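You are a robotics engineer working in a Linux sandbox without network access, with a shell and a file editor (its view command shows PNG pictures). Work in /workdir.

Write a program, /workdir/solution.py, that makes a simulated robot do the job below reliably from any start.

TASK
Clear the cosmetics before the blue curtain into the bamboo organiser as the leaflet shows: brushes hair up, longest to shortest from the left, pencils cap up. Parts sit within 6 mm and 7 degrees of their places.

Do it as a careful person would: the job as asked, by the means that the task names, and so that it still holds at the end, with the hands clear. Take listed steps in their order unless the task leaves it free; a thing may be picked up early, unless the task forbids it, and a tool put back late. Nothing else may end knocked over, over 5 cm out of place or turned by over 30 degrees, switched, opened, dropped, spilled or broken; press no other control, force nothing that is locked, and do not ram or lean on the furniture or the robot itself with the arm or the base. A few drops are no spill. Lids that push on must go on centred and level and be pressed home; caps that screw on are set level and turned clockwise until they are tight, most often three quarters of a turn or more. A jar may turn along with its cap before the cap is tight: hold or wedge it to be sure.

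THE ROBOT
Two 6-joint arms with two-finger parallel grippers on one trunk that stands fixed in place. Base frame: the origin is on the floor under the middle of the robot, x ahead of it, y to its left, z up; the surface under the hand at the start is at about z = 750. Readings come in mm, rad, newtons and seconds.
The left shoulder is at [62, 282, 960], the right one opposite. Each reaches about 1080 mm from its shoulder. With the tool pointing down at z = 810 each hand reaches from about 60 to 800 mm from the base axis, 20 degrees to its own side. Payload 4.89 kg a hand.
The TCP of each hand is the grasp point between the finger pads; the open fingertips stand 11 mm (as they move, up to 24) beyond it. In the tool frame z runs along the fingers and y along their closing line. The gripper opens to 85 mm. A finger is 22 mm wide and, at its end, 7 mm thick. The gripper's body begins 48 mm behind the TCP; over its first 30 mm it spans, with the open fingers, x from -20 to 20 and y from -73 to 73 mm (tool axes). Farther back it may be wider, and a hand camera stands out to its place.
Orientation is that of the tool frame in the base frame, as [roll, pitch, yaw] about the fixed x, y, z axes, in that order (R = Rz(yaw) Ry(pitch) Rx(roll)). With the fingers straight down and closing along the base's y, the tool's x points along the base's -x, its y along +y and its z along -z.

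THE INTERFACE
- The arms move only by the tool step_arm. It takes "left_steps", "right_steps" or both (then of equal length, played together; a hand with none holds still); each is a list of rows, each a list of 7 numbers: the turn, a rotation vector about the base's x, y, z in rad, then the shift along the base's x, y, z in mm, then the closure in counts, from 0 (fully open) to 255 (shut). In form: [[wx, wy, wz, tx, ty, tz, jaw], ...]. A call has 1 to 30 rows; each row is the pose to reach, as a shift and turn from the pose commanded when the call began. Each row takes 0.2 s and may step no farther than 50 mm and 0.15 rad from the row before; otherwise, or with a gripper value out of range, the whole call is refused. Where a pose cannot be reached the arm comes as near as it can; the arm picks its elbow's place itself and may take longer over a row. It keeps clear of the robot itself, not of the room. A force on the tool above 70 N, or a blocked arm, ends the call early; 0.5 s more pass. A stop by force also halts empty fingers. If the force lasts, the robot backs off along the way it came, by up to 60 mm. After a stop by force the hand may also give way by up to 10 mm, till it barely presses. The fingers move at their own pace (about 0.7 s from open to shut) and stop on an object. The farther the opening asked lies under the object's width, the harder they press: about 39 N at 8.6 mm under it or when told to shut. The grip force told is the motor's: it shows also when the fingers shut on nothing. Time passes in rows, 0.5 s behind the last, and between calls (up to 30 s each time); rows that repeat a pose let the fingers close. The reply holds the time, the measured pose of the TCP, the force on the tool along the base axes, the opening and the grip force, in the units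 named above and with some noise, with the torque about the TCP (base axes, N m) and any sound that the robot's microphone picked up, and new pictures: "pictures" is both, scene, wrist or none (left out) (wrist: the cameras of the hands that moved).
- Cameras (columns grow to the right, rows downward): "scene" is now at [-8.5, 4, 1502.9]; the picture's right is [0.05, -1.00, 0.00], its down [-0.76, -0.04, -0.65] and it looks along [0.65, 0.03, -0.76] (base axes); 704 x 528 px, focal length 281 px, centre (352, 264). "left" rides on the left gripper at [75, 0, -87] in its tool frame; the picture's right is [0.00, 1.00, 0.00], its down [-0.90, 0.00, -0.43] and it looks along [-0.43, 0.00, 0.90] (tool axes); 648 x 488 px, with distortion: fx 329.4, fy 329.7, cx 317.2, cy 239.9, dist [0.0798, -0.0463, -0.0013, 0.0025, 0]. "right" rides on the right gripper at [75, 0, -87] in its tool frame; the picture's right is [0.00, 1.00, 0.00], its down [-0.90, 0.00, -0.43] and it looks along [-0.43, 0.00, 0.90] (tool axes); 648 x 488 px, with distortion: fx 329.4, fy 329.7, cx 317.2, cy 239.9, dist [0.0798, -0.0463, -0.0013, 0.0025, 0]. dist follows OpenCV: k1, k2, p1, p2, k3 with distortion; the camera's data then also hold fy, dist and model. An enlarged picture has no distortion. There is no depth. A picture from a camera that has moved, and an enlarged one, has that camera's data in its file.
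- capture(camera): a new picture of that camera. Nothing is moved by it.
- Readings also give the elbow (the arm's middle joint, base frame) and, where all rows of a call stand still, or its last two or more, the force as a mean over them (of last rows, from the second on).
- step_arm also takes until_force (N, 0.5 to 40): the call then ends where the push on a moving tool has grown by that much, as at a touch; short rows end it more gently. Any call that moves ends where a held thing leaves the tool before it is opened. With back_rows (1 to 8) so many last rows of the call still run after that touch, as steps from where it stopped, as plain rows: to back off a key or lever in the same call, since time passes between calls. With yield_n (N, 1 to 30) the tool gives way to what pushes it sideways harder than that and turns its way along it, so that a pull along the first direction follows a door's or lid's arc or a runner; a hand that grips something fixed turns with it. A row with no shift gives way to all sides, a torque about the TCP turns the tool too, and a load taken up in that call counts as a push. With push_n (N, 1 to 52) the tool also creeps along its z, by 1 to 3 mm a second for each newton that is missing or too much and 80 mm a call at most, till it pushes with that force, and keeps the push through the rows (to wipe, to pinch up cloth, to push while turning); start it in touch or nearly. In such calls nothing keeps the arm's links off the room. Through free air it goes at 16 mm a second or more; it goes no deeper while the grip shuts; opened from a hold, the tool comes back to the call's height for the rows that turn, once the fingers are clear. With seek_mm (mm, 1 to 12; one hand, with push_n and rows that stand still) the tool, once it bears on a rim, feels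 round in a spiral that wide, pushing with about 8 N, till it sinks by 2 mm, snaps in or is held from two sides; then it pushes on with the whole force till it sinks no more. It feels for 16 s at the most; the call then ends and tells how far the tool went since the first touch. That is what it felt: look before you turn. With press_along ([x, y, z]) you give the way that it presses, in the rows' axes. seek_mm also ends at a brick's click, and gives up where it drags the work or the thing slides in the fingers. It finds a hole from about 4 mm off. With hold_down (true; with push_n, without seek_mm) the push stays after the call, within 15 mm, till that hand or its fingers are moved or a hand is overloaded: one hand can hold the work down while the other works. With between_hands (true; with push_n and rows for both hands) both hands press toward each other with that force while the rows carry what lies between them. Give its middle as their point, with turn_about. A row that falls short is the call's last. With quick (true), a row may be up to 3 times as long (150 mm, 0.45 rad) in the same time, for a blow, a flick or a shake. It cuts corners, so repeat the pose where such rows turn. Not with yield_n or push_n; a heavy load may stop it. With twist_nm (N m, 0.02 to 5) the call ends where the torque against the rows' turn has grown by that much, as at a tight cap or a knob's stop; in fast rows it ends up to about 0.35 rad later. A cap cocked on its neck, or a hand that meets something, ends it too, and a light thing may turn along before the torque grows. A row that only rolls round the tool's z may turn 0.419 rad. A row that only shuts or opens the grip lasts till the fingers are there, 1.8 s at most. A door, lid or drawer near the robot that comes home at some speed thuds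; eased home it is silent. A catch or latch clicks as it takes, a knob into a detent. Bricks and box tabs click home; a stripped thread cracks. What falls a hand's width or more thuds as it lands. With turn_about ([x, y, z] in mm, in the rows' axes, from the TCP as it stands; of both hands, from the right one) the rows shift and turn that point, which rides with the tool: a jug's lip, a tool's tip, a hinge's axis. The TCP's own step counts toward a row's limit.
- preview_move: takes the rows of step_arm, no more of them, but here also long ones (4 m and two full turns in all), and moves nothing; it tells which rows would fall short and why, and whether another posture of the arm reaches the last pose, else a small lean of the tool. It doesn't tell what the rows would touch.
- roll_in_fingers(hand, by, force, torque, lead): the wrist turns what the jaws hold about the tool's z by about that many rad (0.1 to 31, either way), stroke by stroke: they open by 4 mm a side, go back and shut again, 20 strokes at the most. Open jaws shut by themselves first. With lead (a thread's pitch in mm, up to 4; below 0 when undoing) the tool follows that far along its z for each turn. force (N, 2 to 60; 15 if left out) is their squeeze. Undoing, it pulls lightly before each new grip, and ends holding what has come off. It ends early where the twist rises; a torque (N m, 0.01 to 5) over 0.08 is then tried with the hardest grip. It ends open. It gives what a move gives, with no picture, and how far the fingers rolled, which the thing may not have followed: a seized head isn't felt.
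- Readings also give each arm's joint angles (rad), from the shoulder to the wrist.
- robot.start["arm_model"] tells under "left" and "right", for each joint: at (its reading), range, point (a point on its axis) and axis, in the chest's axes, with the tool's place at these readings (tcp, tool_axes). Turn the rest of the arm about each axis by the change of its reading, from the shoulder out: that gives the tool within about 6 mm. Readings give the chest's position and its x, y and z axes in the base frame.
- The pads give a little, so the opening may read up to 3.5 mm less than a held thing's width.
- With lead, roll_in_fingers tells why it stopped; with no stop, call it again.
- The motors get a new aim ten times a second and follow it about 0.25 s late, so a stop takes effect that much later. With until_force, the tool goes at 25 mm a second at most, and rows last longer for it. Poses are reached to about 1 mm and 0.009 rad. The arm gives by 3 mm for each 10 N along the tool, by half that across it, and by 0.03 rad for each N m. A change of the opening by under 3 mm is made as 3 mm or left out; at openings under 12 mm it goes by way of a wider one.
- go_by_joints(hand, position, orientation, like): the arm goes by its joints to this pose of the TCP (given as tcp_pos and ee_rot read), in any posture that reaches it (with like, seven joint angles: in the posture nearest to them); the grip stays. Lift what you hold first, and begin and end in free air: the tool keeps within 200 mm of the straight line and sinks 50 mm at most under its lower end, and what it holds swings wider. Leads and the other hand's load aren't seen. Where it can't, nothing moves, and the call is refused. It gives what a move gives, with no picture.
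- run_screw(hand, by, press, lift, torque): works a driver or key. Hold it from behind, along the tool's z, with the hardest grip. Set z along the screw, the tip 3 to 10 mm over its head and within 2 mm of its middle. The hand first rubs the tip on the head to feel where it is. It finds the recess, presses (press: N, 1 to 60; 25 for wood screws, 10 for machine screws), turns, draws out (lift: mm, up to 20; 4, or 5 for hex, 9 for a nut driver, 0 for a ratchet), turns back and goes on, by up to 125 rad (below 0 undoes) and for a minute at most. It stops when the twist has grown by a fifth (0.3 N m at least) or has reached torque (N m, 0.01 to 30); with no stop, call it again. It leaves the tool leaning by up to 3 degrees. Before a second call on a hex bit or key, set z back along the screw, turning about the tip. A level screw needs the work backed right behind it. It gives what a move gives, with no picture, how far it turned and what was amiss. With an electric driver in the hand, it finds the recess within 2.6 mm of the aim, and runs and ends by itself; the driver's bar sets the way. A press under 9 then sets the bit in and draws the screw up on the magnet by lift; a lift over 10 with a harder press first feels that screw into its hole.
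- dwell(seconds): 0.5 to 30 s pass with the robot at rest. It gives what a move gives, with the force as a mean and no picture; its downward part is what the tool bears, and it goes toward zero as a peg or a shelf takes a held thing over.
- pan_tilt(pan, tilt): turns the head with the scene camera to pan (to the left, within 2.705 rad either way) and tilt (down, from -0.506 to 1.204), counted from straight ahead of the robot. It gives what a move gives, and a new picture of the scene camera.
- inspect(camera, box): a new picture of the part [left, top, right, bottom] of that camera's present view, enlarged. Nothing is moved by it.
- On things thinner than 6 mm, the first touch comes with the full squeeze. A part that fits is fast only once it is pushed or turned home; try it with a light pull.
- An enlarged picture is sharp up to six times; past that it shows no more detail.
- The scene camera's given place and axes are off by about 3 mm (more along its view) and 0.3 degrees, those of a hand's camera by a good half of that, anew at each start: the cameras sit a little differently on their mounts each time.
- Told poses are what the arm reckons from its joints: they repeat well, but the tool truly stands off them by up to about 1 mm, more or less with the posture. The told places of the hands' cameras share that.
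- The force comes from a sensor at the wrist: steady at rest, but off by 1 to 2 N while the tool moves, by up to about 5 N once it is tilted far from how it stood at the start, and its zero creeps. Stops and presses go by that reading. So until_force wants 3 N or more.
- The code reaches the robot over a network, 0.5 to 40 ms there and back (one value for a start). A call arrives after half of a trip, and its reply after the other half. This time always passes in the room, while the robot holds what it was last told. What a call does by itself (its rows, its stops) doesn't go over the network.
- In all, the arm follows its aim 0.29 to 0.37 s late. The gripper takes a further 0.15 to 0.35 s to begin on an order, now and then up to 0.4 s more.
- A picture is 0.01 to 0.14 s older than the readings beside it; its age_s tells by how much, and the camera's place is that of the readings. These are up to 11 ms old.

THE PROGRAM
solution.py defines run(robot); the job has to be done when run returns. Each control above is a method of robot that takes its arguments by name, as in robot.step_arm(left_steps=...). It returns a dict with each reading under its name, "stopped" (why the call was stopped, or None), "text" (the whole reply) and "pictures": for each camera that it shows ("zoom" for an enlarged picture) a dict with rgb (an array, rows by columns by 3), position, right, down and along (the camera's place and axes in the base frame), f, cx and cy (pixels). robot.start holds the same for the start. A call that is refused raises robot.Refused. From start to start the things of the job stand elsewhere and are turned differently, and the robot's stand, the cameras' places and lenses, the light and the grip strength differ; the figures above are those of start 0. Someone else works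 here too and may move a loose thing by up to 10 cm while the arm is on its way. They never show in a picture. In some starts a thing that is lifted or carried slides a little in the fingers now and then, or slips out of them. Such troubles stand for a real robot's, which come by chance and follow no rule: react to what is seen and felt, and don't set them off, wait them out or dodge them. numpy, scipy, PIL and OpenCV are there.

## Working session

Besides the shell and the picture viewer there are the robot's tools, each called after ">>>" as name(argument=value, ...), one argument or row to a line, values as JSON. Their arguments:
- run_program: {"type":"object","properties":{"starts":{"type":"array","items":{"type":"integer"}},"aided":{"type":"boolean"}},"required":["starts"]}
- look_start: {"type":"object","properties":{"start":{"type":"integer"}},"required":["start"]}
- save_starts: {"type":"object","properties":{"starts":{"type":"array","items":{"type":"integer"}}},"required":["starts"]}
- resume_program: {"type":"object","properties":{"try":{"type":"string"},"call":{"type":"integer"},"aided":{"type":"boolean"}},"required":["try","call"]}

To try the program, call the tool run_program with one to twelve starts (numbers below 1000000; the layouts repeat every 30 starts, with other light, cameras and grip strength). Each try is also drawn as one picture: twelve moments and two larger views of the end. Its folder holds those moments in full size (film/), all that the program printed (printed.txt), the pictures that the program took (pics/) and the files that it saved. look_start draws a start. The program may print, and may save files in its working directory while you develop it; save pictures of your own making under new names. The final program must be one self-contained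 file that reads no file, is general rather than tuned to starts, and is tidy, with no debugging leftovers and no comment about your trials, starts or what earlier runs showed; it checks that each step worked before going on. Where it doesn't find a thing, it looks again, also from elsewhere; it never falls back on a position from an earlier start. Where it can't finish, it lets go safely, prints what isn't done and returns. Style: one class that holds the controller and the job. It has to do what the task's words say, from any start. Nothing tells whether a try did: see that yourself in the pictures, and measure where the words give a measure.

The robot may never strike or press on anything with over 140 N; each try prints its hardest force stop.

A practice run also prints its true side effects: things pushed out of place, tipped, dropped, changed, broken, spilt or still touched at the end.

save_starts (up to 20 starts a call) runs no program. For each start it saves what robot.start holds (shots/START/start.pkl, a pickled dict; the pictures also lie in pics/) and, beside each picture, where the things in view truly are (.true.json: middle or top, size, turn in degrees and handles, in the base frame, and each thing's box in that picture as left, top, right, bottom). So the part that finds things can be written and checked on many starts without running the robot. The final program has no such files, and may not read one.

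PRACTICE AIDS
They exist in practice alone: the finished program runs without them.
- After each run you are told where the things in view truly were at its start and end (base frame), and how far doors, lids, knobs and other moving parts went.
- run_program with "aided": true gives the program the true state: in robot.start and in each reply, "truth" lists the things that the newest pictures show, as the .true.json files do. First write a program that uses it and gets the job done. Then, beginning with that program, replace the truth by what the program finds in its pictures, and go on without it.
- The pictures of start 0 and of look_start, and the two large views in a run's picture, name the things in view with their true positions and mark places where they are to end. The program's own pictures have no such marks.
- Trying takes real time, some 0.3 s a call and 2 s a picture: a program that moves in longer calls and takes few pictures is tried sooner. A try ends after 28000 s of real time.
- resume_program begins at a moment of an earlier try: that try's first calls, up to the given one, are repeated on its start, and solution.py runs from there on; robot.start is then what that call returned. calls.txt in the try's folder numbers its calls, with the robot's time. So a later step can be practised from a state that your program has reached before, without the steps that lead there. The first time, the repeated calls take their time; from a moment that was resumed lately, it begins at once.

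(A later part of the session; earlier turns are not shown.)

```bash
cd /workdir && cat src/d_body.py src/e_plan.py
```

```text
# ---------------------------------------------------------------- the robot's body and the room

def fingertip(gap):
    """How far the fingertips stand beyond the TCP."""
    return np.interp(gap, (20, 35, 50, 70, 85), (24.2, 23.3, 21.0, 16.3, 10.8))


def fill(low, high, radius):
    """Balls (x, y, z, radius) that stand in for a box."""
    rows = []
    for a, b in zip(low, high):
        inset = min(0.85 * radius, (b - a) / 2)
        rows.append(np.linspace(a + inset, b - inset, int((b - a - 2 * inset) / radius / 1.5 + 1.9)))
    return np.array([(*centre, radius) for centre in itertools.product(*rows)])


def hand_balls(gap):
    """The gripper at this opening, in the tool frame."""
    g, tip = gap / 2, fingertip(gap)
    finger = np.concatenate([
        fill((-11, g, tip - 6), (11, g + 7, tip), 2.6),
        fill((-11, g, tip - 37), (11, g + 13, tip - 5), 5),
        fill((-14, g, tip - 58), (14, g + 30, tip - 37), 9),
        fill((-20, 8, -85), (20, g / 3 + 45, tip - 54), 12),
        fill((-14, 35, -100), (14, g / 8 + 66, -50), 13)])
    return np.concatenate([
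        finger, finger * (1, -1, 1, 1), fill((-20, -20, -85), (20, 20, -48), 13),
        [(0, 0, z, 39) for z in (-112, -135, -160)], fill((62, -18, -114), (99, 18, -80), 10),
        fill((35, -15, -140), (80, 15, -105), 14), fill((-55, -18, -118), (-34, 18, -81), 10)])


def arm_balls(side, tools):
    """The wrist and forearm for each tool pose, and whether the arm reaches it with ease."""
    sign = 1 if side == 'left' else -1
    shoulder = np.array([60.0, 420.0 * sign, 960.0])
    x, z = tools[:, :3, 0], tools[:, :3, 2]
    wrist = tools[:, :3, 3] - 242 * z
    flat = wrist[:, :2] - shoulder[:2]
    far = np.maximum(np.linalg.norm(flat, axis=1), 128)
    azimuth = np.arctan2(flat[:, 1], flat[:, 0]) + sign * np.arcsin(127 / far)
    out = np.column_stack([np.cos(azimuth), np.sin(azimuth), 0 * azimuth])
    across = np.cross(UP, out)
    link = unit(np.cross(z, across))
    knee = wrist - 100 * link
    ahead, high = ((knee - shoulder) * out).sum(1), knee[:, 2] - shoulder[2]
    span = np.hypot(ahead, high)
    bend = np.arccos(np.clip((span ** 2 + 425 ** 2 - 392 ** 2) / (850 * span), -1, 1))
    lift = (np.arctan2(high, ahead) + bend)[:, None]
    elbow = shoulder + 425 * (np.cos(lift) * out + np.sin(lift) * UP)
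    fore = shoulder + ahead[:, None] * out + high[:, None] * UP
    easy = ((ahead > 170) & (span < 805) & (np.abs((z * across).sum(1)) < 0.93)
            & ((x * link).sum(1) < np.cos(0.3)))
    centres = [wrist + 60 * z, wrist + 25 * z, wrist - 18 * z, wrist - 50 * link, knee - 18 * link,
               knee + 60 * sign * across, fore + 18 * sign * across]
    centres += [fore + share * (elbow - fore) for share in np.arange(0.12, 1, 0.12)]
    centres = np.stack(centres, 1)
    return np.dstack([centres, np.full(centres.shape[:2], 48.0)]), easy


def thing_balls(thing):
    """A thing's shape in its own frame."""
    balls, low = [], 0.0
    for part in thing.parts:
        high, radius = part[0], max(part[1:3])
        size = min(radius, 9.0, (high - low) / 2)
        ring = section(thing, radius)[::4 if radius > 15 else 6] / radius if radius > size else np.zeros((1, 2))
        for s in np.linspace(low + size, high - size, int((high - low) / size / 1.5) + 1):
            here = max(radius_at(thing, s), 1.0)
            balls += [(*(point * (here - min(size, here))), s, min(size, here)) for point in ring]
        low = high
    if thing.nozzle:
        balls += [(x, 0, thing.nozzle[1], 5) for x in np.arange(thing.nozzle[0] - 3, 10, -7)]
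    return np.array(balls)


def solid(at, low, high, corner=0.0, margin=0.0):
    """A box in a frame, its upright edges rounded, that is to be kept clear by a margin."""
    half = np.subtract(high, low) / 2
    centre = at @ pose(np.add(high, low) / 2)
    return SimpleNamespace(centre=centre[:3, 3], axes=centre[:3, :3], half=half, corner=corner,
                           margin=margin, reach=np.abs(centre[:3, :3]) @ half + margin)


def thing_solids(thing, at, margin=1.0):
    solids, low = [], 0.0
    for part in thing.parts:
        high, r_low, r_high = part[:3]
        cuts = np.linspace(0, 1, 2 + (int(abs(r_high - r_low) / 1.3) if thing.lies else 0))
        for a, b in zip(cuts, cuts[1:]):
            r = max(r_low + (r_high - r_low) * a, r_low + (r_high - r_low) * b)
            corner = 2.5 if thing.square and r_low == thing.parts[0][1] else r
            solids.append(solid(at, (-r, -r, low + (high - low) * a), (r, r, low + (high - low) * b),
                                corner, margin))
        low = high
    if thing.nozzle:
        reach, high = thing.nozzle
        solids.append(solid(at, (0, -4, high - 7), (reach, 4, high + 5), 0, margin))
    return solids


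def organiser_solids(at):
    tiers = [((-100, -170), (2, 170), 767), ((2, -170), (52, 24), 796),
             ((2, 24), (100, 170), 790), ((52, -170), (100, 24), 816)]
    return [solid(at, (*low, TABLE), (*high, top), 0, 1.5) for low, high, top in tiers]


def room_solids(at):
    """Table, curtains, shelf and the leaflet's stand, around where the organiser was found."""
    easel = at @ pose((-62, 0, TABLE), (0, 0.523, 0))
    return [solid(at, (-400, -1200, 500), (600, 800, TABLE)),
            solid(at, (215, -1200, 500), (600, 800, 2000)),
            solid(at, (197, -305, 500), (600, -235, 2000)),
            solid(at, (107, -100, 500), (283, 76, 2000), 88),
            solid(at, (140, 40, 500), (600, 800, 2000), 0, 4),
            solid(at, (105, -1200, 500), (600, -858, 2000), 0, 4),
            solid(easel, (0, 180, -50), (200, 600, 305), 0, 4)]


def slack(balls, solids, enough=20.0):
    """For each set of balls, its least distance from the solids beyond their margins."""
    flat = balls.reshape(-1, 4)
    least = np.full(len(flat), enough)
    low = (flat[:, :3] - flat[:, 3:]).T.copy() - enough
    high = (flat[:, :3] + flat[:, 3:]).T.copy() + enough
    box_low, box_high = low.min(1), high.max(1)
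    for s in solids:
        s_low, s_high = s.centre - s.reach, s.centre + s.reach
        if (s_high < box_low).any() or (s_low > box_high).any():
            continue
        near = np.flatnonzero((low[2] < s_high[2]) & (high[0] > s_low[0]) & (low[0] < s_high[0])
                              & (high[1] > s_low[1]) & (low[1] < s_high[1]))
        local = np.abs((flat[near, :3] - s.centre) @ s.axes) - s.half
        plan = local[:, :2] + s.corner
        side = np.hypot(*np.maximum(plan, 0).T) + np.minimum(plan.max(1), 0) - s.corner
        distance = (np.hypot(np.maximum(side, 0), np.maximum(local[:, 2], 0))
                    + np.minimum(np.maximum(side, local[:, 2]), 0))
        least[near] = np.minimum(least[near], distance - flat[near, 3] - s.margin)
    return least.reshape(balls.shape[:2]).min(1)


def placed_balls(poses, balls):
    centres = carry(poses, balls[:, :3])
    return np.dstack([centres, np.broadcast_to(balls[:, 3], centres.shape[:2])])


def clearance(side, tools, gap, solids, load=None, lifts=(0,), enough=20.0):
    """The slack of hand, load and arm at each tool pose and these heights above it."""
    tools = np.reshape(tools, (-1, 4, 4))
    poses = np.concatenate([shifted(tools, lift * UP) for lift in lifts])
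    arm, easy = arm_balls(side, poses)
    easy = easy.reshape(len(lifts), -1).all(0)
    result = np.full(len(tools), -99.0)
    if easy.any():
        keep = np.tile(easy, len(lifts))
        hand = hand_balls(gap) if load is None else np.concatenate([hand_balls(gap), load])
        balls = np.concatenate([placed_balls(poses[keep], hand), arm[keep]], 1)
        result[easy] = slack(balls, solids, enough).reshape(len(lifts), -1).min(0)
    return result


def to_state(tool):
    """A tool pose as x, y, z, yaw, tilt and roll; near the tool's usual poses these are smooth."""
    angles = Rotation.from_matrix(tool[:3, :3] * (-1, 1, -1)).as_euler('ZYX')
    return np.r_[tool[:3, 3], angles * (1, -1, 1)]


def to_tools(states):
    tools = np.tile(np.eye(4), (len(states), 1, 1))
    tools[:, :3, :3] = Rotation.from_euler('ZYX', states[:, 3:] * (1, -1, 1)).as_matrix() * (-1, 1, -1)
    tools[:, :3, 3] = states[:, :3]
    return tools


def trace(states, step, turn):
    """Tool poses along a chain of states, no farther apart than step and turn."""
    legs = []
    for a, b in zip(states, states[1:]):
        count = max(np.linalg.norm(b[:3] - a[:3]) / step, np.linalg.norm(b[3:] - a[3:]) / turn)
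        legs.append(np.linspace(a, b, int(np.ceil(count - 1e-6)) + 1)[1:])
    return to_tools(np.concatenate(legs + [np.array(states[-1:])] * (not sum(map(len, legs)))))


# ---------------------------------------------------------------- grips

def girth(thing):
    """The width between the pads where the thing is held."""
    return 2 * max(max(part[1:3]) for part in thing.parts[:-1 if 'brush' in thing.name else None])


def opening(thing, tight=False):
    spare = (6.5 if tight else 10.0) if girth(thing) < 20 else (9.0 if tight else 14.0)
    return float(np.clip(girth(thing) + spare, 13.0, 85.0))


def grip_options(thing, at, to_stand):
    """Tool poses that hold a resting thing, and a cost for each.

    A lying thing that is to be stood up is taken with the fingers slanting toward its foot, so
    that they still slant downward once it is upright.
    """
    tools, costs = [], []
    low, high = thing.grip
    if thing.lies:
        way = np.arctan2(at[1, 2], at[0, 2])
        if to_stand:
            best = low + 4
            choices = itertools.product(np.arange(low, high + 1, 4), [way], (-0.5, -0.36, -0.66))
        else:
            best = 0.54 * thing.length
            choices = itertools.product(np.arange(0.26 * thing.length, high + 6, 6),
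                                        (way, way + np.pi), (0, -0.3, 0.3))
        for s, yaw, tilt in choices:
            point = carry(at, (0, 0, s))
            depth = min(16, (point[2] - TABLE - 0.7 - 11 * abs(np.sin(tilt))) / np.cos(tilt))
            tools.append(tool_pose(point, yaw, tilt) @ pose((0, 0, depth - fingertip(girth(thing)))))
            costs.append(0.06 * abs(s - best) + 5 * abs(tilt + 0.5 * to_stand))
    else:
        tall = thing.length > 100
        way = np.arctan2(at[1, 0], at[0, 0])
        yaws = way + np.arange(0, 2 * np.pi, np.pi / (2 if thing.square else 18))
        tilts = (1.05, 1.25) if tall else (0, 0.25, 0.5, 0.75, -0.25)
        for s, yaw, tilt in itertools.product((low, high), yaws, tilts):
            tools.append(tool_pose(carry(at, (0, 0, s)), yaw, tilt) @ pose((0, 0, -6 * tall)))
            costs.append(0.05 * (s - low) + 3 * abs(tilt - tilts[0]) + 0.6 * abs(wrap(yaw)))
    return np.array(tools), np.array(costs)
```

```bash
cd /workdir && cat src/g_class.py src/h_planner.py src/i_move.py
```

```text
# ---------------------------------------------------------------- the job

class Tidier:
    """Holds the controller, what is known of the table, and the steps of the job."""

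    def __init__(self, robot):
        self.robot = robot
        self.readings = dict(robot.start)
        self.things = [make_thing(name) for name in THINGS]
        self.gap = {'left': 85.0, 'right': 85.0}
        self.mount = {'left': np.zeros(6), 'right': np.zeros(6), 'scene': np.zeros(6)}
        self.home = None  # where the organiser was first found; the room is laid out from it
        self.site = None  # where the organiser is now

    # ------------------------------------------------------------ planning

    def obstacles(self, *but):
        solids = room_solids(self.home) + organiser_solids(self.site)
        for thing in self.things:
            if thing.pose is not None and not any(thing is other for other in but):
                solids += thing_solids(thing, thing.pose, 2.0 if thing.stowed else 1.0)
        return solids

    def seat(self, thing):
        """The thing's pose in its hole."""
        return self.site @ pose((*thing.hole[:2], FLOOR))

    def grips(self, side, thing, at, to_stand, solids):
        """The grips that this hand can reach freely, best first."""
        tools, costs = grip_options(thing, at, to_stand)
        own = [] if thing.lies else thing_solids(thing, at, -1.0)
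        found = []
        for tight in (False, True):
            gap = opening(thing, tight)
            room = clearance(side, tools, gap, solids[1:], lifts=(0, 9, 25, 60), enough=8.0)
            room[clearance(side, tools, gap, solids[:1] + own, lifts=(1, 25), enough=1.0) < 0] = -99
            found += [SimpleNamespace(side=side, tool=tool, gap=gap, room=free,
                                      merit=min(free, 6) - cost - 2.5 * tight)
                      for tool, free, cost in zip(tools, room, costs) if free >= 0]
            if found and max(grip.room for grip in found) > 3:
                break
        return sorted(found, key=lambda grip: -grip.merit)

    def seating(self, thing, held, solids):
        """The best tool pose that has the held thing in its hole, and the slack there."""
        count = thing.turns or 36
        tools = np.array([self.seat(thing) @ spin(2 * np.pi * k / count) @ np.linalg.inv(held)
                          for k in range(count)])
        depth = thing.hole[2] - FLOOR
        room = clearance('left', tools, opening(thing, True), solids,
                         lifts=(0, depth / 2, depth + 12), enough=8.0)
        yaws = np.arctan2(-tools[:, 0, 1], tools[:, 1, 1])
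        best = np.argmax(np.minimum(room, 6) - 1.5 * np.abs(yaws) - 50 * (room < 0))
        return tools[best], room[best]

    def plan_stow(self, thing, at, solids):
        """The left hand's best grip that takes a thing resting at a pose straight to its hole."""
        best = None
        for grip in self.grips('left', thing, at, True, solids):
            if best and grip.merit <= best.merit:
                break
            room = self.seating(thing, np.linalg.inv(grip.tool) @ at, solids)[1]
            grip.merit += 0.7 * (min(room, 5) - 5)
            grip.room = min(grip.room, room)
            if room >= 0 and (not best or grip.merit > best.merit):
                best = grip
        return best

    def free_spots(self, thing, solids):
        """Poses on the clear front of the table where a thing can be left, best first."""
        yaws = np.arange(0, 2 * np.pi, np.pi / 6)
        grid = np.array(list(itertools.product(range(-90, 91, 20), range(-620, -219, 25), yaws)))
        places = carry(self.home, grid * (1, 1, 0))
        turned = {yaw: resting_pose(thing, 0, 0, yaw) for yaw in yaws}
        spots = np.array([shifted(turned[yaw], place) for place, yaw in zip(places, grid[:, 2])])
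        balls = placed_balls(spots, thing_balls(thing)[::1 if thing.lies else 3])
        edge = (balls[..., 0] - balls[..., 3]).min(1) - carry(self.home, (-128, 0, 0))[0]
        room = np.minimum(slack(balls, solids[1:], 35.0), edge - 8)
        costs = np.hypot(grid[:, 0] + 20, grid[:, 1] + 330) / 8 - room
        return [spots[k] for k in np.argsort(costs, kind='stable') if room[k] > 8]

    def plan_ferry(self, thing, solids):
        """A grip, for either hand, and a spot from where the left hand can stow the thing."""
        grips = [grip for side in SIDES for grip in self.grips(side, thing, thing.pose, False, solids)]
        grips.sort(key=lambda grip: -grip.merit - 2.0 * (grip.side == 'left'))
        spots = self.free_spots(thing, solids) if grips else []
        onward, best = {}, None
        for grip in grips[:40] if spots else []:
            grip.puts = np.array(spots) @ np.linalg.inv(thing.pose) @ grip.tool
            for k in self.open_spots(grip, solids):
                key = np.round(spots[k] if thing.lies or thing.turns else spots[k][:, 3], 2).tobytes()
                if key not in onward and len(onward) < 150:
                    onward[key] = self.plan_stow(thing, spots[k], solids)
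                then = onward.get(key)
                if then and (not best or then.merit + grip.merit > best[0]):
                    best = then.merit + grip.merit, grip, spots[k]
                if then and then.merit > GOOD_GRIP:
                    return best[1:]
        return best and best[1:]

    @staticmethod
    def open_spots(grip, solids):
        """Yields the indices of the spots where this grip can let go."""
        for first in range(0, len(grip.puts), 100):
            room = clearance(grip.side, grip.puts[first:first + 100], grip.gap, solids[1:],
                             lifts=(0, 25, 60), enough=8.0)
            yield from first + np.flatnonzero(room > 5)

    def next_move(self, thing):
        """What to lift next so that this thing gets stowed: (thing, grip, spot or None)."""
        solids = self.obstacles(thing)
        direct = self.plan_stow(thing, thing.pose, solids)
        if direct and direct.room >= 2:
            return thing, direct, None
        ferry = self.plan_ferry(thing, solids)
        if ferry and ferry[0].room >= 2:
            return thing, *ferry
        loose = [other for other in self.things
                 if other is not thing and other.pose is not None and not other.stowed]
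        loose.sort(key=lambda other: slack(placed_balls(thing.pose[None], thing_balls(thing)),
                                           thing_solids(other, other.pose), 150.0)[0])
        for count in range(1, 5):
            for group in itertools.combinations(loose[:5], count):
                rest = self.obstacles(thing, *group)
                if not any(grip.room >= 2 for side in SIDES
                           for grip in self.grips(side, thing, thing.pose, False, rest)):
                    continue
                for other in group:
                    aside = self.plan_ferry(other, self.obstacles(other))
                    if aside and aside[0].room >= 2:
                        return other, *aside
        if direct:
            return thing, direct, None
        return ferry and (thing, *ferry)

    def route(self, side, start, goal, solids, load=None, level=0.0):
        """A chain of states from start to goal that keeps clear, as low as level allows."""
        a, b = to_state(start), to_state(goal)
        for state in a, b:
            outward = np.arctan2(state[1] - (420 if side == 'left' else -420), state[0] - 60)
            state[3] = outward + wrap(state[3] - outward)
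        gap, best = self.readings[side + '_grip_width'], (-np.inf, None)
        for rise, back, share in itertools.product((0, 25, 55, 90, 140, 200), (0, 70, 150), (0.5, 0, 1)):
            height = max(a[2], b[2], level) + rise
            via = np.r_[(a[:2] + b[:2]) / 2 - (back, 0), height, a[3:] + share * (b[3:] - a[3:])]
            chain = [a, np.r_[a[:2], height, a[3:]], via, np.r_[b[:2], height, b[3:]], b]
            tools = np.concatenate([to_tools(chain[1][None]), trace(chain[1:4], 15, 0.07)])
            room = clearance(side, tools, gap, solids, load, enough=12.0).min()
            if room > best[0]:
                ends = np.concatenate([trace(chain[:2], 12, 1), trace(chain[:2:-1], 12, 1)])
                if clearance(side, ends, gap, solids, enough=2.0).min() > -3:
                    best = room, chain
            if best[0] >= 10:
                break
        return best[1] if best[0] > 0 else None

    # ------------------------------------------------------------ moving

    def tool(self, side):
        """The measured pose of a hand."""
        matrix = pose(self.readings[side + '_tcp_pos'])
        matrix[:3, :3] = Rotation.from_euler('xyz', self.readings[side + '_ee_rot']).as_matrix()
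        return matrix

    def play(self, side, tools, gaps=None, **options):
        """Sends the hand through these poses. Returns whether nothing stopped it."""
        gaps = np.broadcast_to(self.gap[side] if gaps is None else gaps, len(tools))
        counts = np.interp(gaps, (0, 5.5, 12, 18.8, 34.8, 52, 68.8, 85),
                           (255, 238, 220, 199, 150, 100, 50, 0))
        for first in range(0, len(tools), 30):
            now, part = self.tool(side), slice(first, first + 30)
            turns = Rotation.from_matrix(tools[part, :3, :3] @ now[:3, :3].T).as_rotvec()
            rows = np.column_stack([turns, tools[part, :3, 3] - now[:3, 3], counts[part]])
            self.readings.update(self.robot.step_arm(**{side + '_steps': rows.tolist()}, **options))
            self.gap[side] = float(gaps[part][-1])
            if self.readings['stopped']:
                return False
        return True

    def glide(self, side, *goals, step=40.0, gap=None, **options):
        """Moves straight through nearby poses. Returns whether the last one was reached."""
        states = [to_state(self.tool(side))]
        for goal in goals:
            states.append(to_state(goal))
            states[-1][3] = states[-2][3] + wrap(states[-1][3] - states[-2][3])
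        return self.play(side, trace(states, step, 0.12), gap, **options) and self.is_at(side, goals[-1])

    def is_at(self, side, goal):
        error = np.linalg.inv(goal) @ self.tool(side)
        return np.linalg.norm(error[:3, 3]) < 5 and np.trace(error[:3, :3]) > 2.997

    def set_gap(self, side, gap):
        self.play(side, self.tool(side)[None], gap)

    def feel_down(self, side, goal, step, force=3.0):
        """Creeps toward a pose. Returns whether something was touched on the way."""
        return not self.glide(side, goal, step=step, until_force=force)

    def travel(self, side, goal, load=None, level=0.0, gap=None):
        """Goes to a pose by a clear route, with a thing in the hand or without."""
        solids = self.obstacles(load)
        balls = load and placed_balls(load.held[None], thing_balls(load))[0]
        chain = self.route(side, self.tool(side), goal, solids, balls, level)
        if chain is None:
            return False
        tools, last = trace(chain[:4], 44, 0.13), trace(chain[3:], 35, 0.13)
        gaps = [self.gap[side]] * len(tools) + [self.gap[side] if gap is None else gap] * len(last)
        return self.play(side, np.concatenate([tools, last]), gaps) and self.is_at(side, goal)

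    def park(self, side):
        """Takes a hand out of the head camera's view and the other arm's way."""
        goal = tool_pose(PARKED[side], 0)
        return self.is_at(side, goal) or self.travel(side, goal, level=CRUISE)
```

```bash
cd /workdir; cat dev/build.sh; cat dev/lib.py; cat dev/x1.py
```

```text
#!/bin/bash
# build.sh [extra files]: solution.py = src parts + extras
cd /workdir; cat src/[a-z]_*.py "$@" > solution.py; python3 -m py_compile solution.py
import glob, json, os, sys
import numpy as np, cv2
sys.path+=['/workdir','/workdir/dev']
_src=''.join(open(f).read() for f in sorted(glob.glob('/workdir/src/[a-z]_*.py')))
open('/workdir/dev/built.py','w').write(_src)
from built import *
from pv import load, truth, OFF, gam
from mont import mont
np.set_printoptions(suppress=True,linewidth=170,precision=2)
def true_things(s):
    T=truth(s); out={}
    for n in THINGS:
        t=make_thing(n)
        if n not in T: continue
        c=T[n]['centre']; t.pose=resting_pose(t,c[0],c[1],np.radians(T[n]['yaw']+OFF.get(n,90))); out[n]=t
    return out,np.array(T['bamboo organiser']['centre'][:2]+[0.])
def draw(im,view,t,at=None,col=(0,255,255),k=1):
    at=t.pose if at is None else at
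    P,V=outline(t,carry(np.linalg.inv(at),view.eye))
    for u,v in project(view,carry(at,P)):
        if abs(u)<5000 and abs(v)<5000: cv2.circle(im,(int((u+.5)*k),int((v+.5)*k)),0,col,-1)

OFF={'powder brush':180,'eyeliner brush':180,'eyebrow brush':90,'blush brush':180,'lip brush':180,'lip balm':180,'eyeliner pen':180,'eyebrow pencil':90,'lip liner':180}
def run(robot):
    np.set_printoptions(suppress=True,precision=1,linewidth=150)
    j=Tidier(robot); T={t['name']:t for t in robot.start['truth']}
    o=np.array(T['bamboo organiser']['centre'][:2]+[0.]); j.home=j.site=pose(o)
    for t in j.things:
        if t.name in T: c=T[t.name]['centre']; t.pose=resting_pose(t,c[0],c[1],np.radians(T[t.name]['yaw']+OFF.get(t.name,90)))
    j.park('left'); j.park('right')
    h='right'; j.set_gap(h,0)
    for y,z in ((-270,850),(-340,850),(-405,850),(-470,850),(-540,850),(-610,850),(-610,1000),(-700,1000),(-800,1000),(-400,1100)):
        g=tool_pose(o+[160,y,z],0,1.05)
        if not j.travel(h,g): print('no way',y,z); continue
        hit=j.feel_down(h,shifted(g,[110,0,0]),4); print(y,z,hit,j.tool(h)[:3,3]-o+[26.5,0,0],j.readings[h+'_contact_force']); j.glide(h,g)
    j.set_gap(h,85)
    t=j.things[13]; j.travel(h,tool_pose(middle(t)*[1,1,0]+[60,0,1150],0,0)); robot.inspect(camera=h,box=[267,50,367,125])
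    for t in j.things[10:]:
        G=j.grips(h,t,t.pose,False,j.obstacles(t))
        if not G: print('no grip',t.name); continue
        g=G[0]; ok=j.travel(h,shifted(g.tool,60*UP),level=CRUISE,gap=g.gap); print(t.name,ok,to_state(g.tool),g.room,g.gap)
        if not ok: continue
        robot.capture(camera=h)
        print(j.feel_down(h,g.tool,5),end=' '); j.set_gap(h,0); print(j.readings[h+'_grip_width'],j.readings[h+'_grip_force'],j.readings[h+'_contact_force'])
        j.glide(h,shifted(g.tool,15*UP),step=10); r=robot.dwell(seconds=2); print('  F',r[h+'_contact_force'],r[h+'_grip_width']); r=robot.capture(camera=h)
        print('  ',[(x['centre'],x['tilt'],x['yaw']) for x in r.get('truth',[]) if x['name']==t.name],T[t.name]['centre'])
        j.feel_down(h,shifted(g.tool,-3*UP),2); print('  down',j.tool(h)[2,3]-g.tool[2,3]); j.set_gap(h,g.gap); j.glide(h,shifted(g.tool,60*UP))
```

```bash
cd /workdir && cat dev/t6.py; cat dev/p3.py; cat dev/k2.py; cat dev/pv.py; cat mont.py; ls runs/009_start0 runs/009_start0/pics; cat runs/009_start0/calls.txt | head -60
```

```text
import sys; sys.path+=['.','dev']
from pv import *; from mont import mont
from scipy.optimize import least_squares
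from scipy.ndimage import map_coordinates, gaussian_filter
from scipy.spatial.transform import Rotation as Rot
import re
def truth(s):
    d={}
    for c in ('scene','left','right'):
        for t in json.load(open(f'shots/{s%30}/pics/000_{c}.true.json'))['things']: d[t['name']]=t
    return d
H=np.array([[75,2,7,815],[75,-29,4,815],[75,-60,7,815],[75,-90,8,815],[75,-120,5,815],[75,-150,6,815],
 [25,-5,9,795],[25,-56,5,795],[25,-112,6,795],[25,-133,6,795],[50,126,26,790],[50,61,26,790]],float)
H=np.array([[77,4.3,7.9,815],[77,-26.6,4.6,815],[77,-57.6,7.3,815],[77,-88.6,8.5,815],[77,-119.6,5.3,815],[77,-150.6,6.5,815],[26,-4.8,9.4,795],[26,-54.8,5.8,795],[26,-114.8,6.5,795],[26,-137.8,6.5,795],[51,134,26.4,789],[51,64.2,26.8,789]])
starts=[0,1,2,3,5,7,10,13,18,22,27,28]
D=[]
for s in starts:
    fs=sorted(glob.glob(f'runs/009_start{s}/pics/*zoom.png'))[2:5]
    ps=[load(f) for f in fs]
    for p in ps: p['g']=gaussian_filter(np.log(p['rgb'][...,0]+15.),0.8)
    D.append((np.array(truth(s)['bamboo organiser']['centre'][:2]+[0]),ps))
def cor(p,m):
    A=np.column_stack([p['right'],p['down'],p['along']]); q=dict(p)
    q['position']=p['position']+A@m[:3]; A=A@Rot.from_rotvec(m[3:]/200).as_matrix()
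    q['right'],q['down'],q['along']=A.T; return q
ang=np.linspace(0,2*np.pi,24,endpoint=False)
def ring(H,o,v,dr=0):
    P=np.stack([H[:,0,None]+(H[:,2,None]+dr)*np.cos(ang),H[:,1,None]+(H[:,2,None]+dr)*np.sin(ang),H[:,3,None]+0*ang],-1).reshape(-1,3)
    return P@Rot.from_rotvec([0,0,v[2]/150]).as_matrix().T+o+[v[0],v[1],0]
V=np.zeros((len(D),9))
for it,rng in enumerate((4,4,3,2,1.5,1.2)):
    obs=[]
    for (o,ps),v in zip(D,V):
        ob=[]
        for p in ps:
            q=cor(p,v[3:]); ds=np.arange(-rng,rng+.01,.1)
            uv=np.stack([proj(q,ring(H,o,v,d)) for d in ds],1)
            g=map_coordinates(p['g'],[uv[...,1]-.5,uv[...,0]-.5],order=1,cval=np.nan)
            dg=np.gradient(g,axis=1)*10; ok=np.isfinite(dg).all(1); dg=np.nan_to_num(dg)
            k=dg.argmax(1); i=np.arange(len(k)); ok&=(dg[i,k]>.25)&(k>0)&(k<len(ds)-1)&(uv[:,0,1]<430)
            n=uv[:,-1]-uv[:,0]; n/=np.linalg.norm(n,axis=1)[:,None]
            ob.append((ok,uv[i,k],n))
        obs.append(ob)
    def unpack(x):
        h=H.copy(); h[:,:3]=x[:36].reshape(12,3); h[:6,3]=815; h[6:10,3]=x[36]; h[10:,3]=x[37]
        return h,x[38:].reshape(-1,9)
    def res(x):
        h,vv=unpack(x); R=[]
        for (o,ps),v,ob in zip(D,vv,obs):
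            P=ring(h,o,v)
            for p,(ok,uv,n) in zip(ps,ob): R.append(((proj(cor(p,v[3:]),P[ok])-uv[ok])*n[ok]).sum(1))
            R.append(v*np.array([1,1,1,.5,.5,.5,1,1,1])*.6)
        R+= [vv.mean(0)*3]*30
        return np.concatenate(R)
    x0=np.r_[H[:,:3].ravel(),H[6,3],H[10,3],V.ravel()]
    r=least_squares(res,x0,loss='soft_l1',f_scale=.7,max_nfev=15); H,V=unpack(r.x); print(it,np.median(abs(r.fun)),len(r.fun))
np.set_printoptions(suppress=True,linewidth=150)
print(H.round(2)); print(V.round(2)); print(V.mean(0).round(2),V.std(0).round(2))
import pickle; pickle.dump((H,dict(zip(starts,V))),open('dev/cal.pkl','wb'))
ims=[]
for z in (766,816):
  acc=[]
  for (o,ps),v in zip(D,V):
    for p in ps[:1]:
        acc.append(ortho(cor(p,v[3:]),o[0]+v[0]-105,o[0]+v[0]+105,o[1]+v[1]-175,o[1]+v[1]+175,z,.25)[:839,:1399])
  im=np.mean(acc,0).astype(np.uint8)[:,:,::-1]; cv2.imwrite(f'pics/org{z}.png',im)
  ims.append(grid(im,105,175,.25,10)[:420] if z==816 else grid(im,105,175,.25,10)[400:])
mont(ims,'pics/a.png',1)
from lib import *
import time, built
def mosaic(s,k=1):
    fs=sorted(glob.glob(f'runs/009_start{s}/pics/*zoom.png')); a,b=load(fs[0]),load(fs[1])
    dx,dy=a['cx']-b['cx'],a['cy']-b['cy']
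    im=cv2.warpAffine(b['rgb'],np.float32([[1,0,dx],[0,1,dy]]),(704+int(dx),528),borderMode=cv2.BORDER_REPLICATE)
    r=im[:,int(dx)+2:704].mean()/a['rgb'][:,int(dx)+2:].mean(); im[:,:704]=a['rgb']
    p=dict(a); p['rgb']=im; p['r']=r
    return p
def one(s):
    T,o=true_things(s); p=mosaic(s); v=make_view(p); t0=time.time()
    X,Y=np.meshgrid(np.arange(-128,212,2),np.arange(-850,-168,2),indexing='ij'); G=np.stack([X,Y,X*0+750],-1)+o
    maps=tint_maps(v,G); R={}
    T['short brush']=make_thing('short brush'); T['short brush'].pose=resting_pose(T['short brush'],o[0]+97,o[1]-273,-.37)
    im=gam(p['rgb'],.7)[:,:,::-1].copy()
    for g in SEARCH_ORDER:
        for t,at,q in identify(v,maps,[make_thing(n) for n in g],G):
            d=np.linalg.norm((middle(t,at)-middle(T[t.name]))[:2]); flip=t.lies and not t.seam and at[:3,2]@T[t.name].pose[:3,2]<.9
            R[t.name]='%2d'%(100*q)+('X' if d>(16 if t.name!='short brush' else 35) else 'F' if flip else ' '); draw(im,v,t,at)
            hide(v,carry(at,t.mesh[0].reshape(-1,3)))
    cv2.imwrite(f'pics/m{s}.png',im)
    return R,time.time()-t0,p['r']
if __name__=='__main__':
    from multiprocessing import Pool
    starts=[0,1,2,3,5,7,10,13,18,22,27,28]
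    res=Pool(2).map(one,starts); print([round(r[1]) for r in res],np.array([r[2] for r in res]))
    for n in THINGS: print(f'{n[:14]:14s}',*[R[0].get(n,' - ') for R in res])
from lib import *
import time
def setup(s):
    T,o=true_things(s)
    class R: start={}
    j=Tidier(R); j.home=pose(o); j.site=pose(o)
    for t in j.things:
        t.pose=T[t.name].pose if t.name in T else resting_pose(t,o[0]+97,o[1]-273,np.radians(-21))
    return j,o
def one(s):
    j,o=setup(s); log=[]; t0=time.time(); worst=0
    cur={'left':tool_pose((400,540,1120),0),'right':tool_pose((400,-560,1100),0)}
    for t in j.things:
        for k in range(6):
            t1=time.time(); m=j.next_move(t); worst=max(worst,time.time()-t1)
            if not m: log.append(f'!!{t.name}'); t.pose=j.seat(t); t.stowed=True; break
            th,g,spot=m; held=np.linalg.inv(g.tool)@th.pose; sol=j.obstacles(th); load=placed_balls(held[None],thing_balls(th))[0]
            j.gap[g.side]=85; tag=''
            if j.route(g.side,cur[g.side],shifted(g.tool,60*UP),sol,level=1000) is None: tag+='(NOWAY)'
            j.gap[g.side]=girth(th)
            if spot is None:
                end,room=j.seating(th,held,sol); goal=shifted(end,(th.hole[2]-FLOOR+12)*UP)
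            else: end=spot@np.linalg.inv(held); goal=shifted(end,20*UP)
            r=j.route(g.side,shifted(g.tool,20*UP),goal,sol,load)
            if r is None: tag+='(NOCARRY)'
            nm=''.join(w[:3] for w in th.name.split()[:2])
            cur[g.side]=shifted(end,60*UP) if g.side=='left' else cur['right']
            if spot is None:
                log.append(f'{nm}:{g.room:.0f}{tag}'+(f'[{to_state(g.tool)[3]:.1f},{to_state(g.tool)[4]:.1f}>{to_state(end)[3]:.1f} z{r[1][2] if r else 0:.0f}]' if V else '')); th.pose=end@held; th.stowed=True; break
            log.append(f'{"*" if th is not t else ""}{nm}~{g.side[0]}{g.room:.0f}{tag}'+(f'{(middle(th,spot)-o)[:2].round()}' if V else '')); th.pose=spot
        else: log.append('LOOP')
    return f'{s} {time.time()-t0:.0f}s/{worst:.0f} '+' '.join(log)
V=len(sys.argv)>1
if __name__=='__main__':
    from multiprocessing import Pool
    for r in Pool(2).imap(one,[int(a) for a in sys.argv[1:]] or range(30)): print(r,flush=True)
import numpy as np, cv2, json, glob
def load(f):
    p=json.load(open(f.replace('.png','.json')))
    for k in ('position','right','down','along'): p[k]=np.array(p[k],float)
    p['rgb']=cv2.imread(f)[:,:,::-1].copy(); return p
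def proj(p,P):
    d=np.asarray(P,float)-p['position']
    z=d@p['along']; x=d@p['right']/z; y=d@p['down']/z
    if p.get('dist') is not None:
        k1,k2,p1,p2,k3=p['dist']; r=np.minimum(x*x+y*y,2.0); g=1+k1*r+k2*r*r+k3*r**3
        x,y=x*g+2*p1*x*y+p2*(r+2*x*x),y*g+p1*(r+2*y*y)+2*p2*x*y
    return np.stack([x*p['f']+p['cx'],y*p.get('fy',p['f'])+p['cy']],-1)
def ray(p,uv):
    uv=np.asarray(uv,float).reshape(-1,1,2)
    K=np.array([[p['f'],0,p['cx']],[0,p.get('fy',p['f']),p['cy']],[0,0,1]])
    n=cv2.undistortPoints(uv,K,np.array(p.get('dist') if p.get('dist') is not None else [0,0,0,0,0],float)).reshape(-1,2)
    return n[:,:1]*p['right']+n[:,1:]*p['down']+p['along']
def onz(p,uv,z):
    r=ray(p,uv); return p['position']+r*((z-p['position'][2])/r[:,2:3])
def tri(ps,uvs):
    A=np.zeros((3,3));b=np.zeros(3)
    for p,uv in zip(ps,uvs):
        r=ray(p,uv)[0]; r/=np.linalg.norm(r); M=np.eye(3)-np.outer(r,r); A+=M; b+=M@p['position']
    return np.linalg.solve(A,b)
def ortho(p,x0,x1,y0,y1,z,res):
    xs=np.arange(x1,x0,-res); ys=np.arange(y1,y0,-res)
    X,Y=np.meshgrid(xs,ys,indexing='ij'); uv=proj(p,np.stack([X,Y,np.full_like(X,z,dtype=float)],-1)).astype(np.float32)
    return cv2.remap(p['rgb'],uv[...,0],uv[...,1],cv2.INTER_LINEAR)
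def grid(im,x1,y1,res,step,ox=0,oy=0):
    im=im.copy()
    for x in range(-1000,1500,step):
        r=int(round((x1-x-ox)/res))
        if 0<=r<im.shape[0]: im[r,::3]=(0,255,255); cv2.putText(im,str(x),(2,r-2),0,.4,(0,255,255))
    for y in range(-1500,1500,step):
        c=int(round((y1-y-oy)/res))
        if 0<=c<im.shape[1]: im[::3,c]=(0,255,255); cv2.putText(im,str(y),(c+2,12),0,.4,(0,255,255))
    return im
def gam(im,g=0.6): return (255*(im/255.)**g).astype(np.uint8)
def truth(s):
    d={}
    for c in ('scene','left','right'):
        for t in json.load(open(f'/workdir/shots/{s%30}/pics/000_{c}.true.json'))['things']: d[t['name']]=t
    o=np.array(d['bamboo organiser']['centre']); 
    return d
OFF={'powder brush':180,'eyeliner brush':180,'eyebrow brush':90,'blush brush':180,'lip brush':180,'lip balm':180,'eyeliner pen':180,'eyebrow pencil':90,'lip liner':180}
def strip(p,c,a,L,W,res,z):
    d=np.array([np.cos(a),np.sin(a),0]); n=np.array([-d[1],d[0],0])
    U,V=np.meshgrid(np.arange(-L,L,res),np.arange(W,-W,-res))
    P=np.array([c[0],c[1],z])+U[...,None]*d+V[...,None]*n
    uv=(proj(p,P)-.5).astype(np.float32)
    return cv2.remap(p['rgb'],uv[...,0],uv[...,1],cv2.INTER_CUBIC)
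import sys,cv2,numpy as np
def mont(files,out,cols=2,scale=1.0):
    ims=[cv2.imread(f) if isinstance(f,str) else f for f in files]
    h=max(i.shape[0] for i in ims); w=max(i.shape[1] for i in ims)
    rows=(len(ims)+cols-1)//cols
    M=np.zeros((rows*h,cols*w,3),np.uint8)
    for k,i in enumerate(ims):
        M[(k//cols)*h:(k//cols)*h+i.shape[0],(k%cols)*w:(k%cols)*w+i.shape[1]]=i
    if scale!=1: M=cv2.resize(M,None,fx=scale,fy=scale,interpolation=cv2.INTER_AREA if scale<1 else cv2.INTER_CUBIC)
    cv2.imwrite(out,M)
if __name__=='__main__':
    mont(sys.argv[4:],sys.argv[1],int(sys.argv[2]),float(sys.argv[3]))
runs/009_start0:
calls.txt
film
film.png
pics
printed.txt
solution.py

runs/009_start0/pics:
000_left.json
000_left.png
000_right.json
000_right.png
000_scene.json
000_scene.png
003_scene.json
003_scene.png
004_zoom.json
004_zoom.png
005_zoom.json
005_zoom.png
006_left.json
006_left.png
007_zoom.json
007_zoom.png
008_left.json
008_left.png
009_zoom.json
009_zoom.png
010_left.json
010_left.png
012_zoom.json
012_zoom.png
013_left.json
013_left.png
014_zoom.json
014_zoom.png
015_left.json
015_left.png
017_zoom.json
017_zoom.png
019_right.json
019_right.png
021_zoom.json
021_zoom.png
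022_right.json
022_right.png
023_zoom.json
023_zoom.png
1 2.6 s step_arm
2 4.9 s step_arm
3 5.9 s pan_tilt
4 5.9 s inspect
5 5.9 s inspect
6 8.0 s step_arm
7 8.0 s inspect
8 10.6 s step_arm
9 10.6 s inspect
10 14.8 s step_arm
11 14.9 s inspect
12 17.9 s step_arm
13 17.9 s inspect
14 20.1 s step_arm
15 20.1 s inspect
16 23.4 s step_arm
17 26.6 s step_arm
18 26.6 s inspect
19 28.4 s step_arm
20 28.4 s inspect
```

View /workdir/start0/pics/000_scene.png

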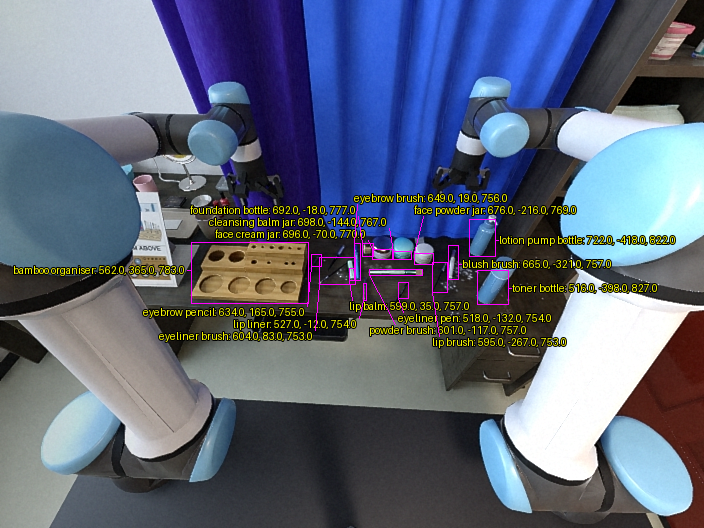

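```bash
cd /workdir && python3 mont.py pics/a.png 2 1.0 runs/009_start0/pics/004_zoom.png runs/009_start0/pics/005_zoom.png runs/009_start0/pics/007_zoom.png runs/009_start0/pics/014_zoom.png; cat runs/009_start0/solution.py | tail -30; cat runs/009_start0/pics/004_zoom.json runs/009_start0/pics/003_scene.json; ls pics | head -80
```

```text
        if jaw is not None: s.jaw[h]=jaw
        L=s.line(s.aim[h],(p,R),step,turn)
        r=s.play(h,L+L[-1:]*hold,**kw)
        p1,R1=s.pose(h)
        if s.verbose or r['stopped']: print(h,'move',np.round(p,1),'err',np.round(p1-p,1),np.round(Rot.from_matrix(R1@R.T).as_rotvec(),4),r['stopped'],'t',r['t'],'F',r[h+'_contact_force'],'w',r[h+'_grip_width'],r[h+'_grip_force'])
        return r
    verbose=False
    def zoom(s,h,box):
        return s.robot.inspect(camera=h,box=[int(b) for b in box])['pictures']['zoom']
def proj(p,P):
    d=np.asarray(P,float)-p['position']; z=d@p['along']
    return np.stack([d@p['right']/z*p['f']+p['cx'],d@p['down']/z*p['f']+p['cy']],-1)
def run(robot):
    b=B(robot)
    T={t['name']:t for t in robot.start['truth']}
    o=np.array(T['bamboo organiser']['centre']); o[2]=0
    b.move('right',[400,-560,1100],DOWN); b.move('left',[400,540,1120],DOWN)
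    sc=robot.pan_tilt(pan=0.0,tilt=0.8)['pictures']['scene']
    for y in (-330,-660):
        u,v=proj(sc,o+[40,y,770]); w=sc['f']*0.21
        b.zoom('scene',[u-w,v-w*.75,u+w,v+w*.75])
    for yaw,tilt,d in ((0,0,(-20,0)),(1.1,0,(-10,-50)),(-1.1,0,(-20,20)),(0,0.9,(-90,-60))):
        r=b.move('left',o+[d[0],d[1],990 if tilt==0 else 900],att(yaw,tilt),hold=1,pictures='wrist')
        b.zoom('left',[108,0,540,324])
    b.move('left',o+[60,-300,990],DOWN,hold=1,pictures='wrist')
    b.zoom('left',[126,0,522,297])
    b.move('left',[400,540,1120],DOWN)
    for y in (-480,-690):
        b.move('right',o+[60,y,990],DOWN,hold=1,pictures='wrist')
        b.zoom('right',[126,0,522,297])
{"position": [-5.3, 0.0, 1507.8], "right": [0.0009, -1.0, 0.0], "down": [-0.7175, -0.0006, -0.6966], "along": [0.6966, 0.0006, -0.7175], "f": 1668.3, "cx": 417.3, "cy": 130.5, "age_s": 0.02}{"position": [-5.3, 0.0, 1507.8], "right": [0.0009, -1.0, 0.0], "down": [-0.7175, -0.0006, -0.6966], "along": [0.6966, 0.0006, -0.7175], "f": 281.2, "cx": 352.0, "cy": 264.0, "age_s": 0.043}a.png
b.png
m0.png
m1.png
m10.png
m13.png
m18.png
m2.png
m22.png
m27.png
m28.png
m3.png
m5.png
m7.png
org766.png
org816.png
```

View /workdir/pics/a.png

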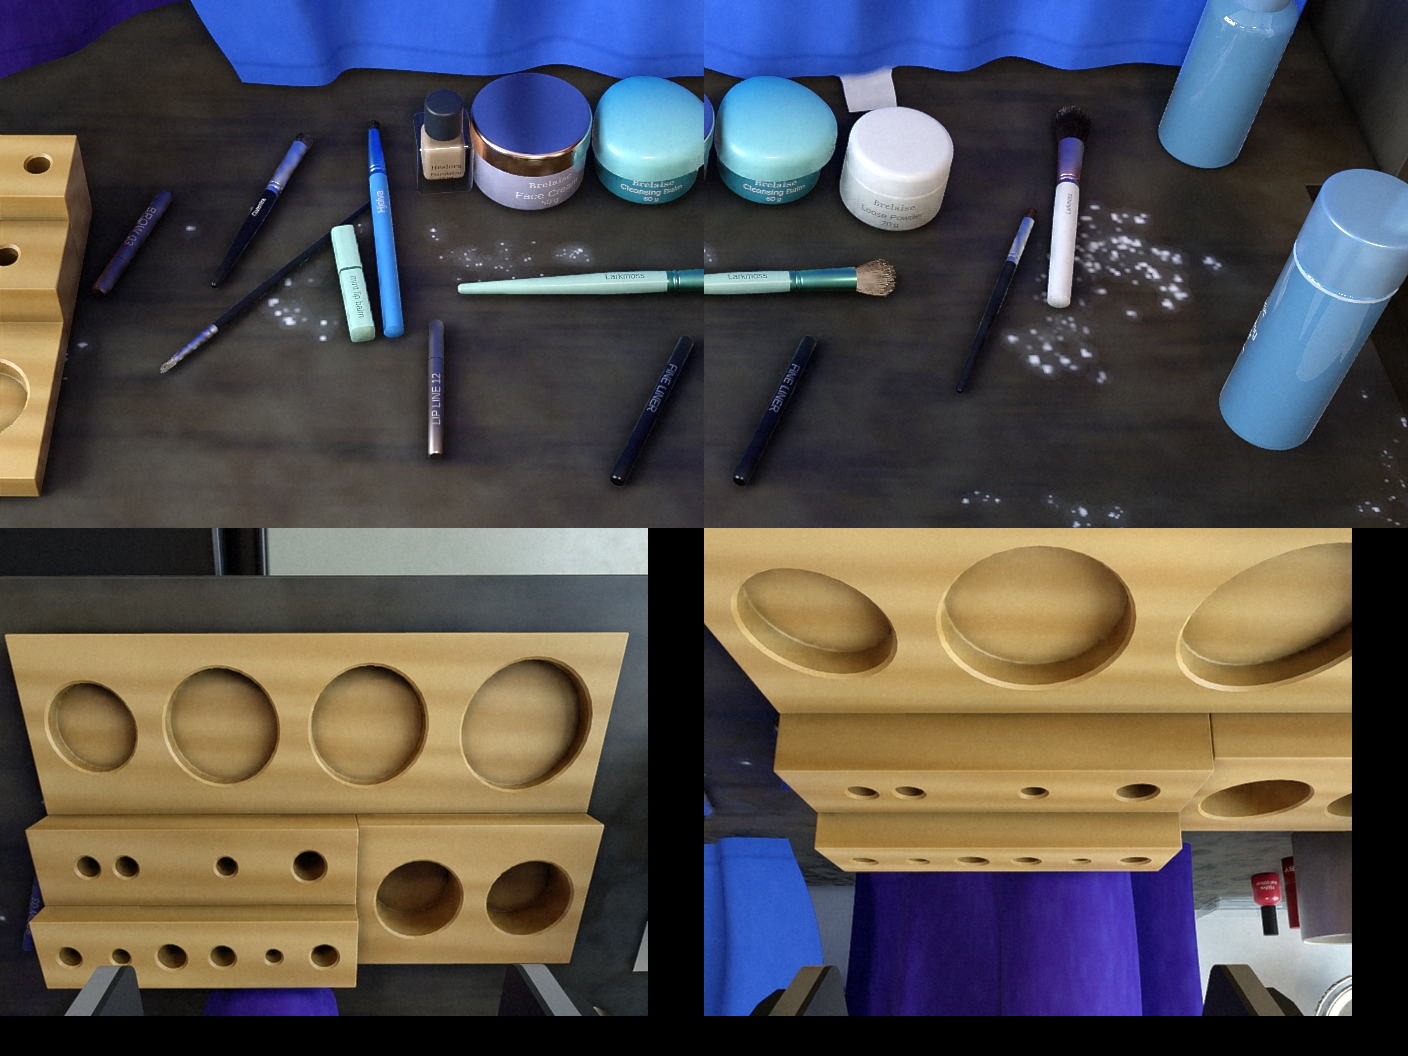

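```bash
cd /workdir && ls runs/00[2-8]_start1/pics runs/01[0-3]*/pics | head -150; python3 mont.py pics/a.png 2 1.0 runs/009_start0/pics/015_left.png runs/009_start0/pics/017_zoom.png runs/009_start0/pics/021_zoom.png runs/009_start0/pics/023_zoom.png
```

```text
runs/002_start1/pics:
000_left.json
000_left.png
000_right.json
000_right.png
000_scene.json
000_scene.png

runs/004_start1/pics:
000_left.json
000_left.png
000_right.json
000_right.png
000_scene.json
000_scene.png
001_scene.json
001_scene.png
002_zoom.json
002_zoom.png
003_zoom.json
003_zoom.png
004_scene.json
004_scene.png
005_zoom.json
005_zoom.png
006_zoom.json
006_zoom.png

runs/005_start1/pics:
000_left.json
000_left.png
000_right.json
000_right.png
000_scene.json
000_scene.png
001_zoom.json
001_zoom.png
002_zoom.json
002_zoom.png
003_zoom.json
003_zoom.png
004_zoom.json
004_zoom.png
005_zoom.json
005_zoom.png
006_zoom.json
006_zoom.png
007_zoom.json
007_zoom.png
008_zoom.json
008_zoom.png

runs/006_start1/pics:
000_left.json
000_left.png
000_right.json
000_right.png
000_scene.json
000_scene.png
001_left.json
001_left.png
002_zoom.json
002_zoom.png
003_zoom.json
003_zoom.png
004_zoom.json
004_zoom.png
005_zoom.json
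005_zoom.png
006_left.json
006_left.png
006_scene.json
006_scene.png
007_zoom.json
007_zoom.png
008_zoom.json
008_zoom.png
009_left.json
009_left.png
009_scene.json
009_scene.png
011_left.json
011_left.png
013_zoom.json
013_zoom.png
014_zoom.json
014_zoom.png
015_zoom.json
015_zoom.png
016_left.json
016_left.png
017_zoom.json
017_zoom.png
018_zoom.json
018_zoom.png
019_zoom.json
019_zoom.png
022_right.json
022_right.png
023_zoom.json
023_zoom.png
024_right.json
024_right.png
026_zoom.json
026_zoom.png
027_right.json
027_right.png
028_zoom.json
028_zoom.png

runs/007_start1/pics:
000_left.json
000_left.png
000_right.json
000_right.png
000_scene.json
000_scene.png
003_zoom.json
003_zoom.png
004_zoom.json
004_zoom.png
005_zoom.json
005_zoom.png
006_zoom.json
006_zoom.png
007_zoom.json
007_zoom.png
008_zoom.json
008_zoom.png
009_zoom.json
009_zoom.png
010_left.json
010_left.png
012_zoom.json
012_zoom.png
013_zoom.json
013_zoom.png
014_zoom.json
014_zoom.png
015_zoom.json
015_zoom.png
016_zoom.json
016_zoom.png
017_zoom.json
017_zoom.png
019_left.json
019_left.png
020_zoom.json
020_zoom.png
021_left.json
```

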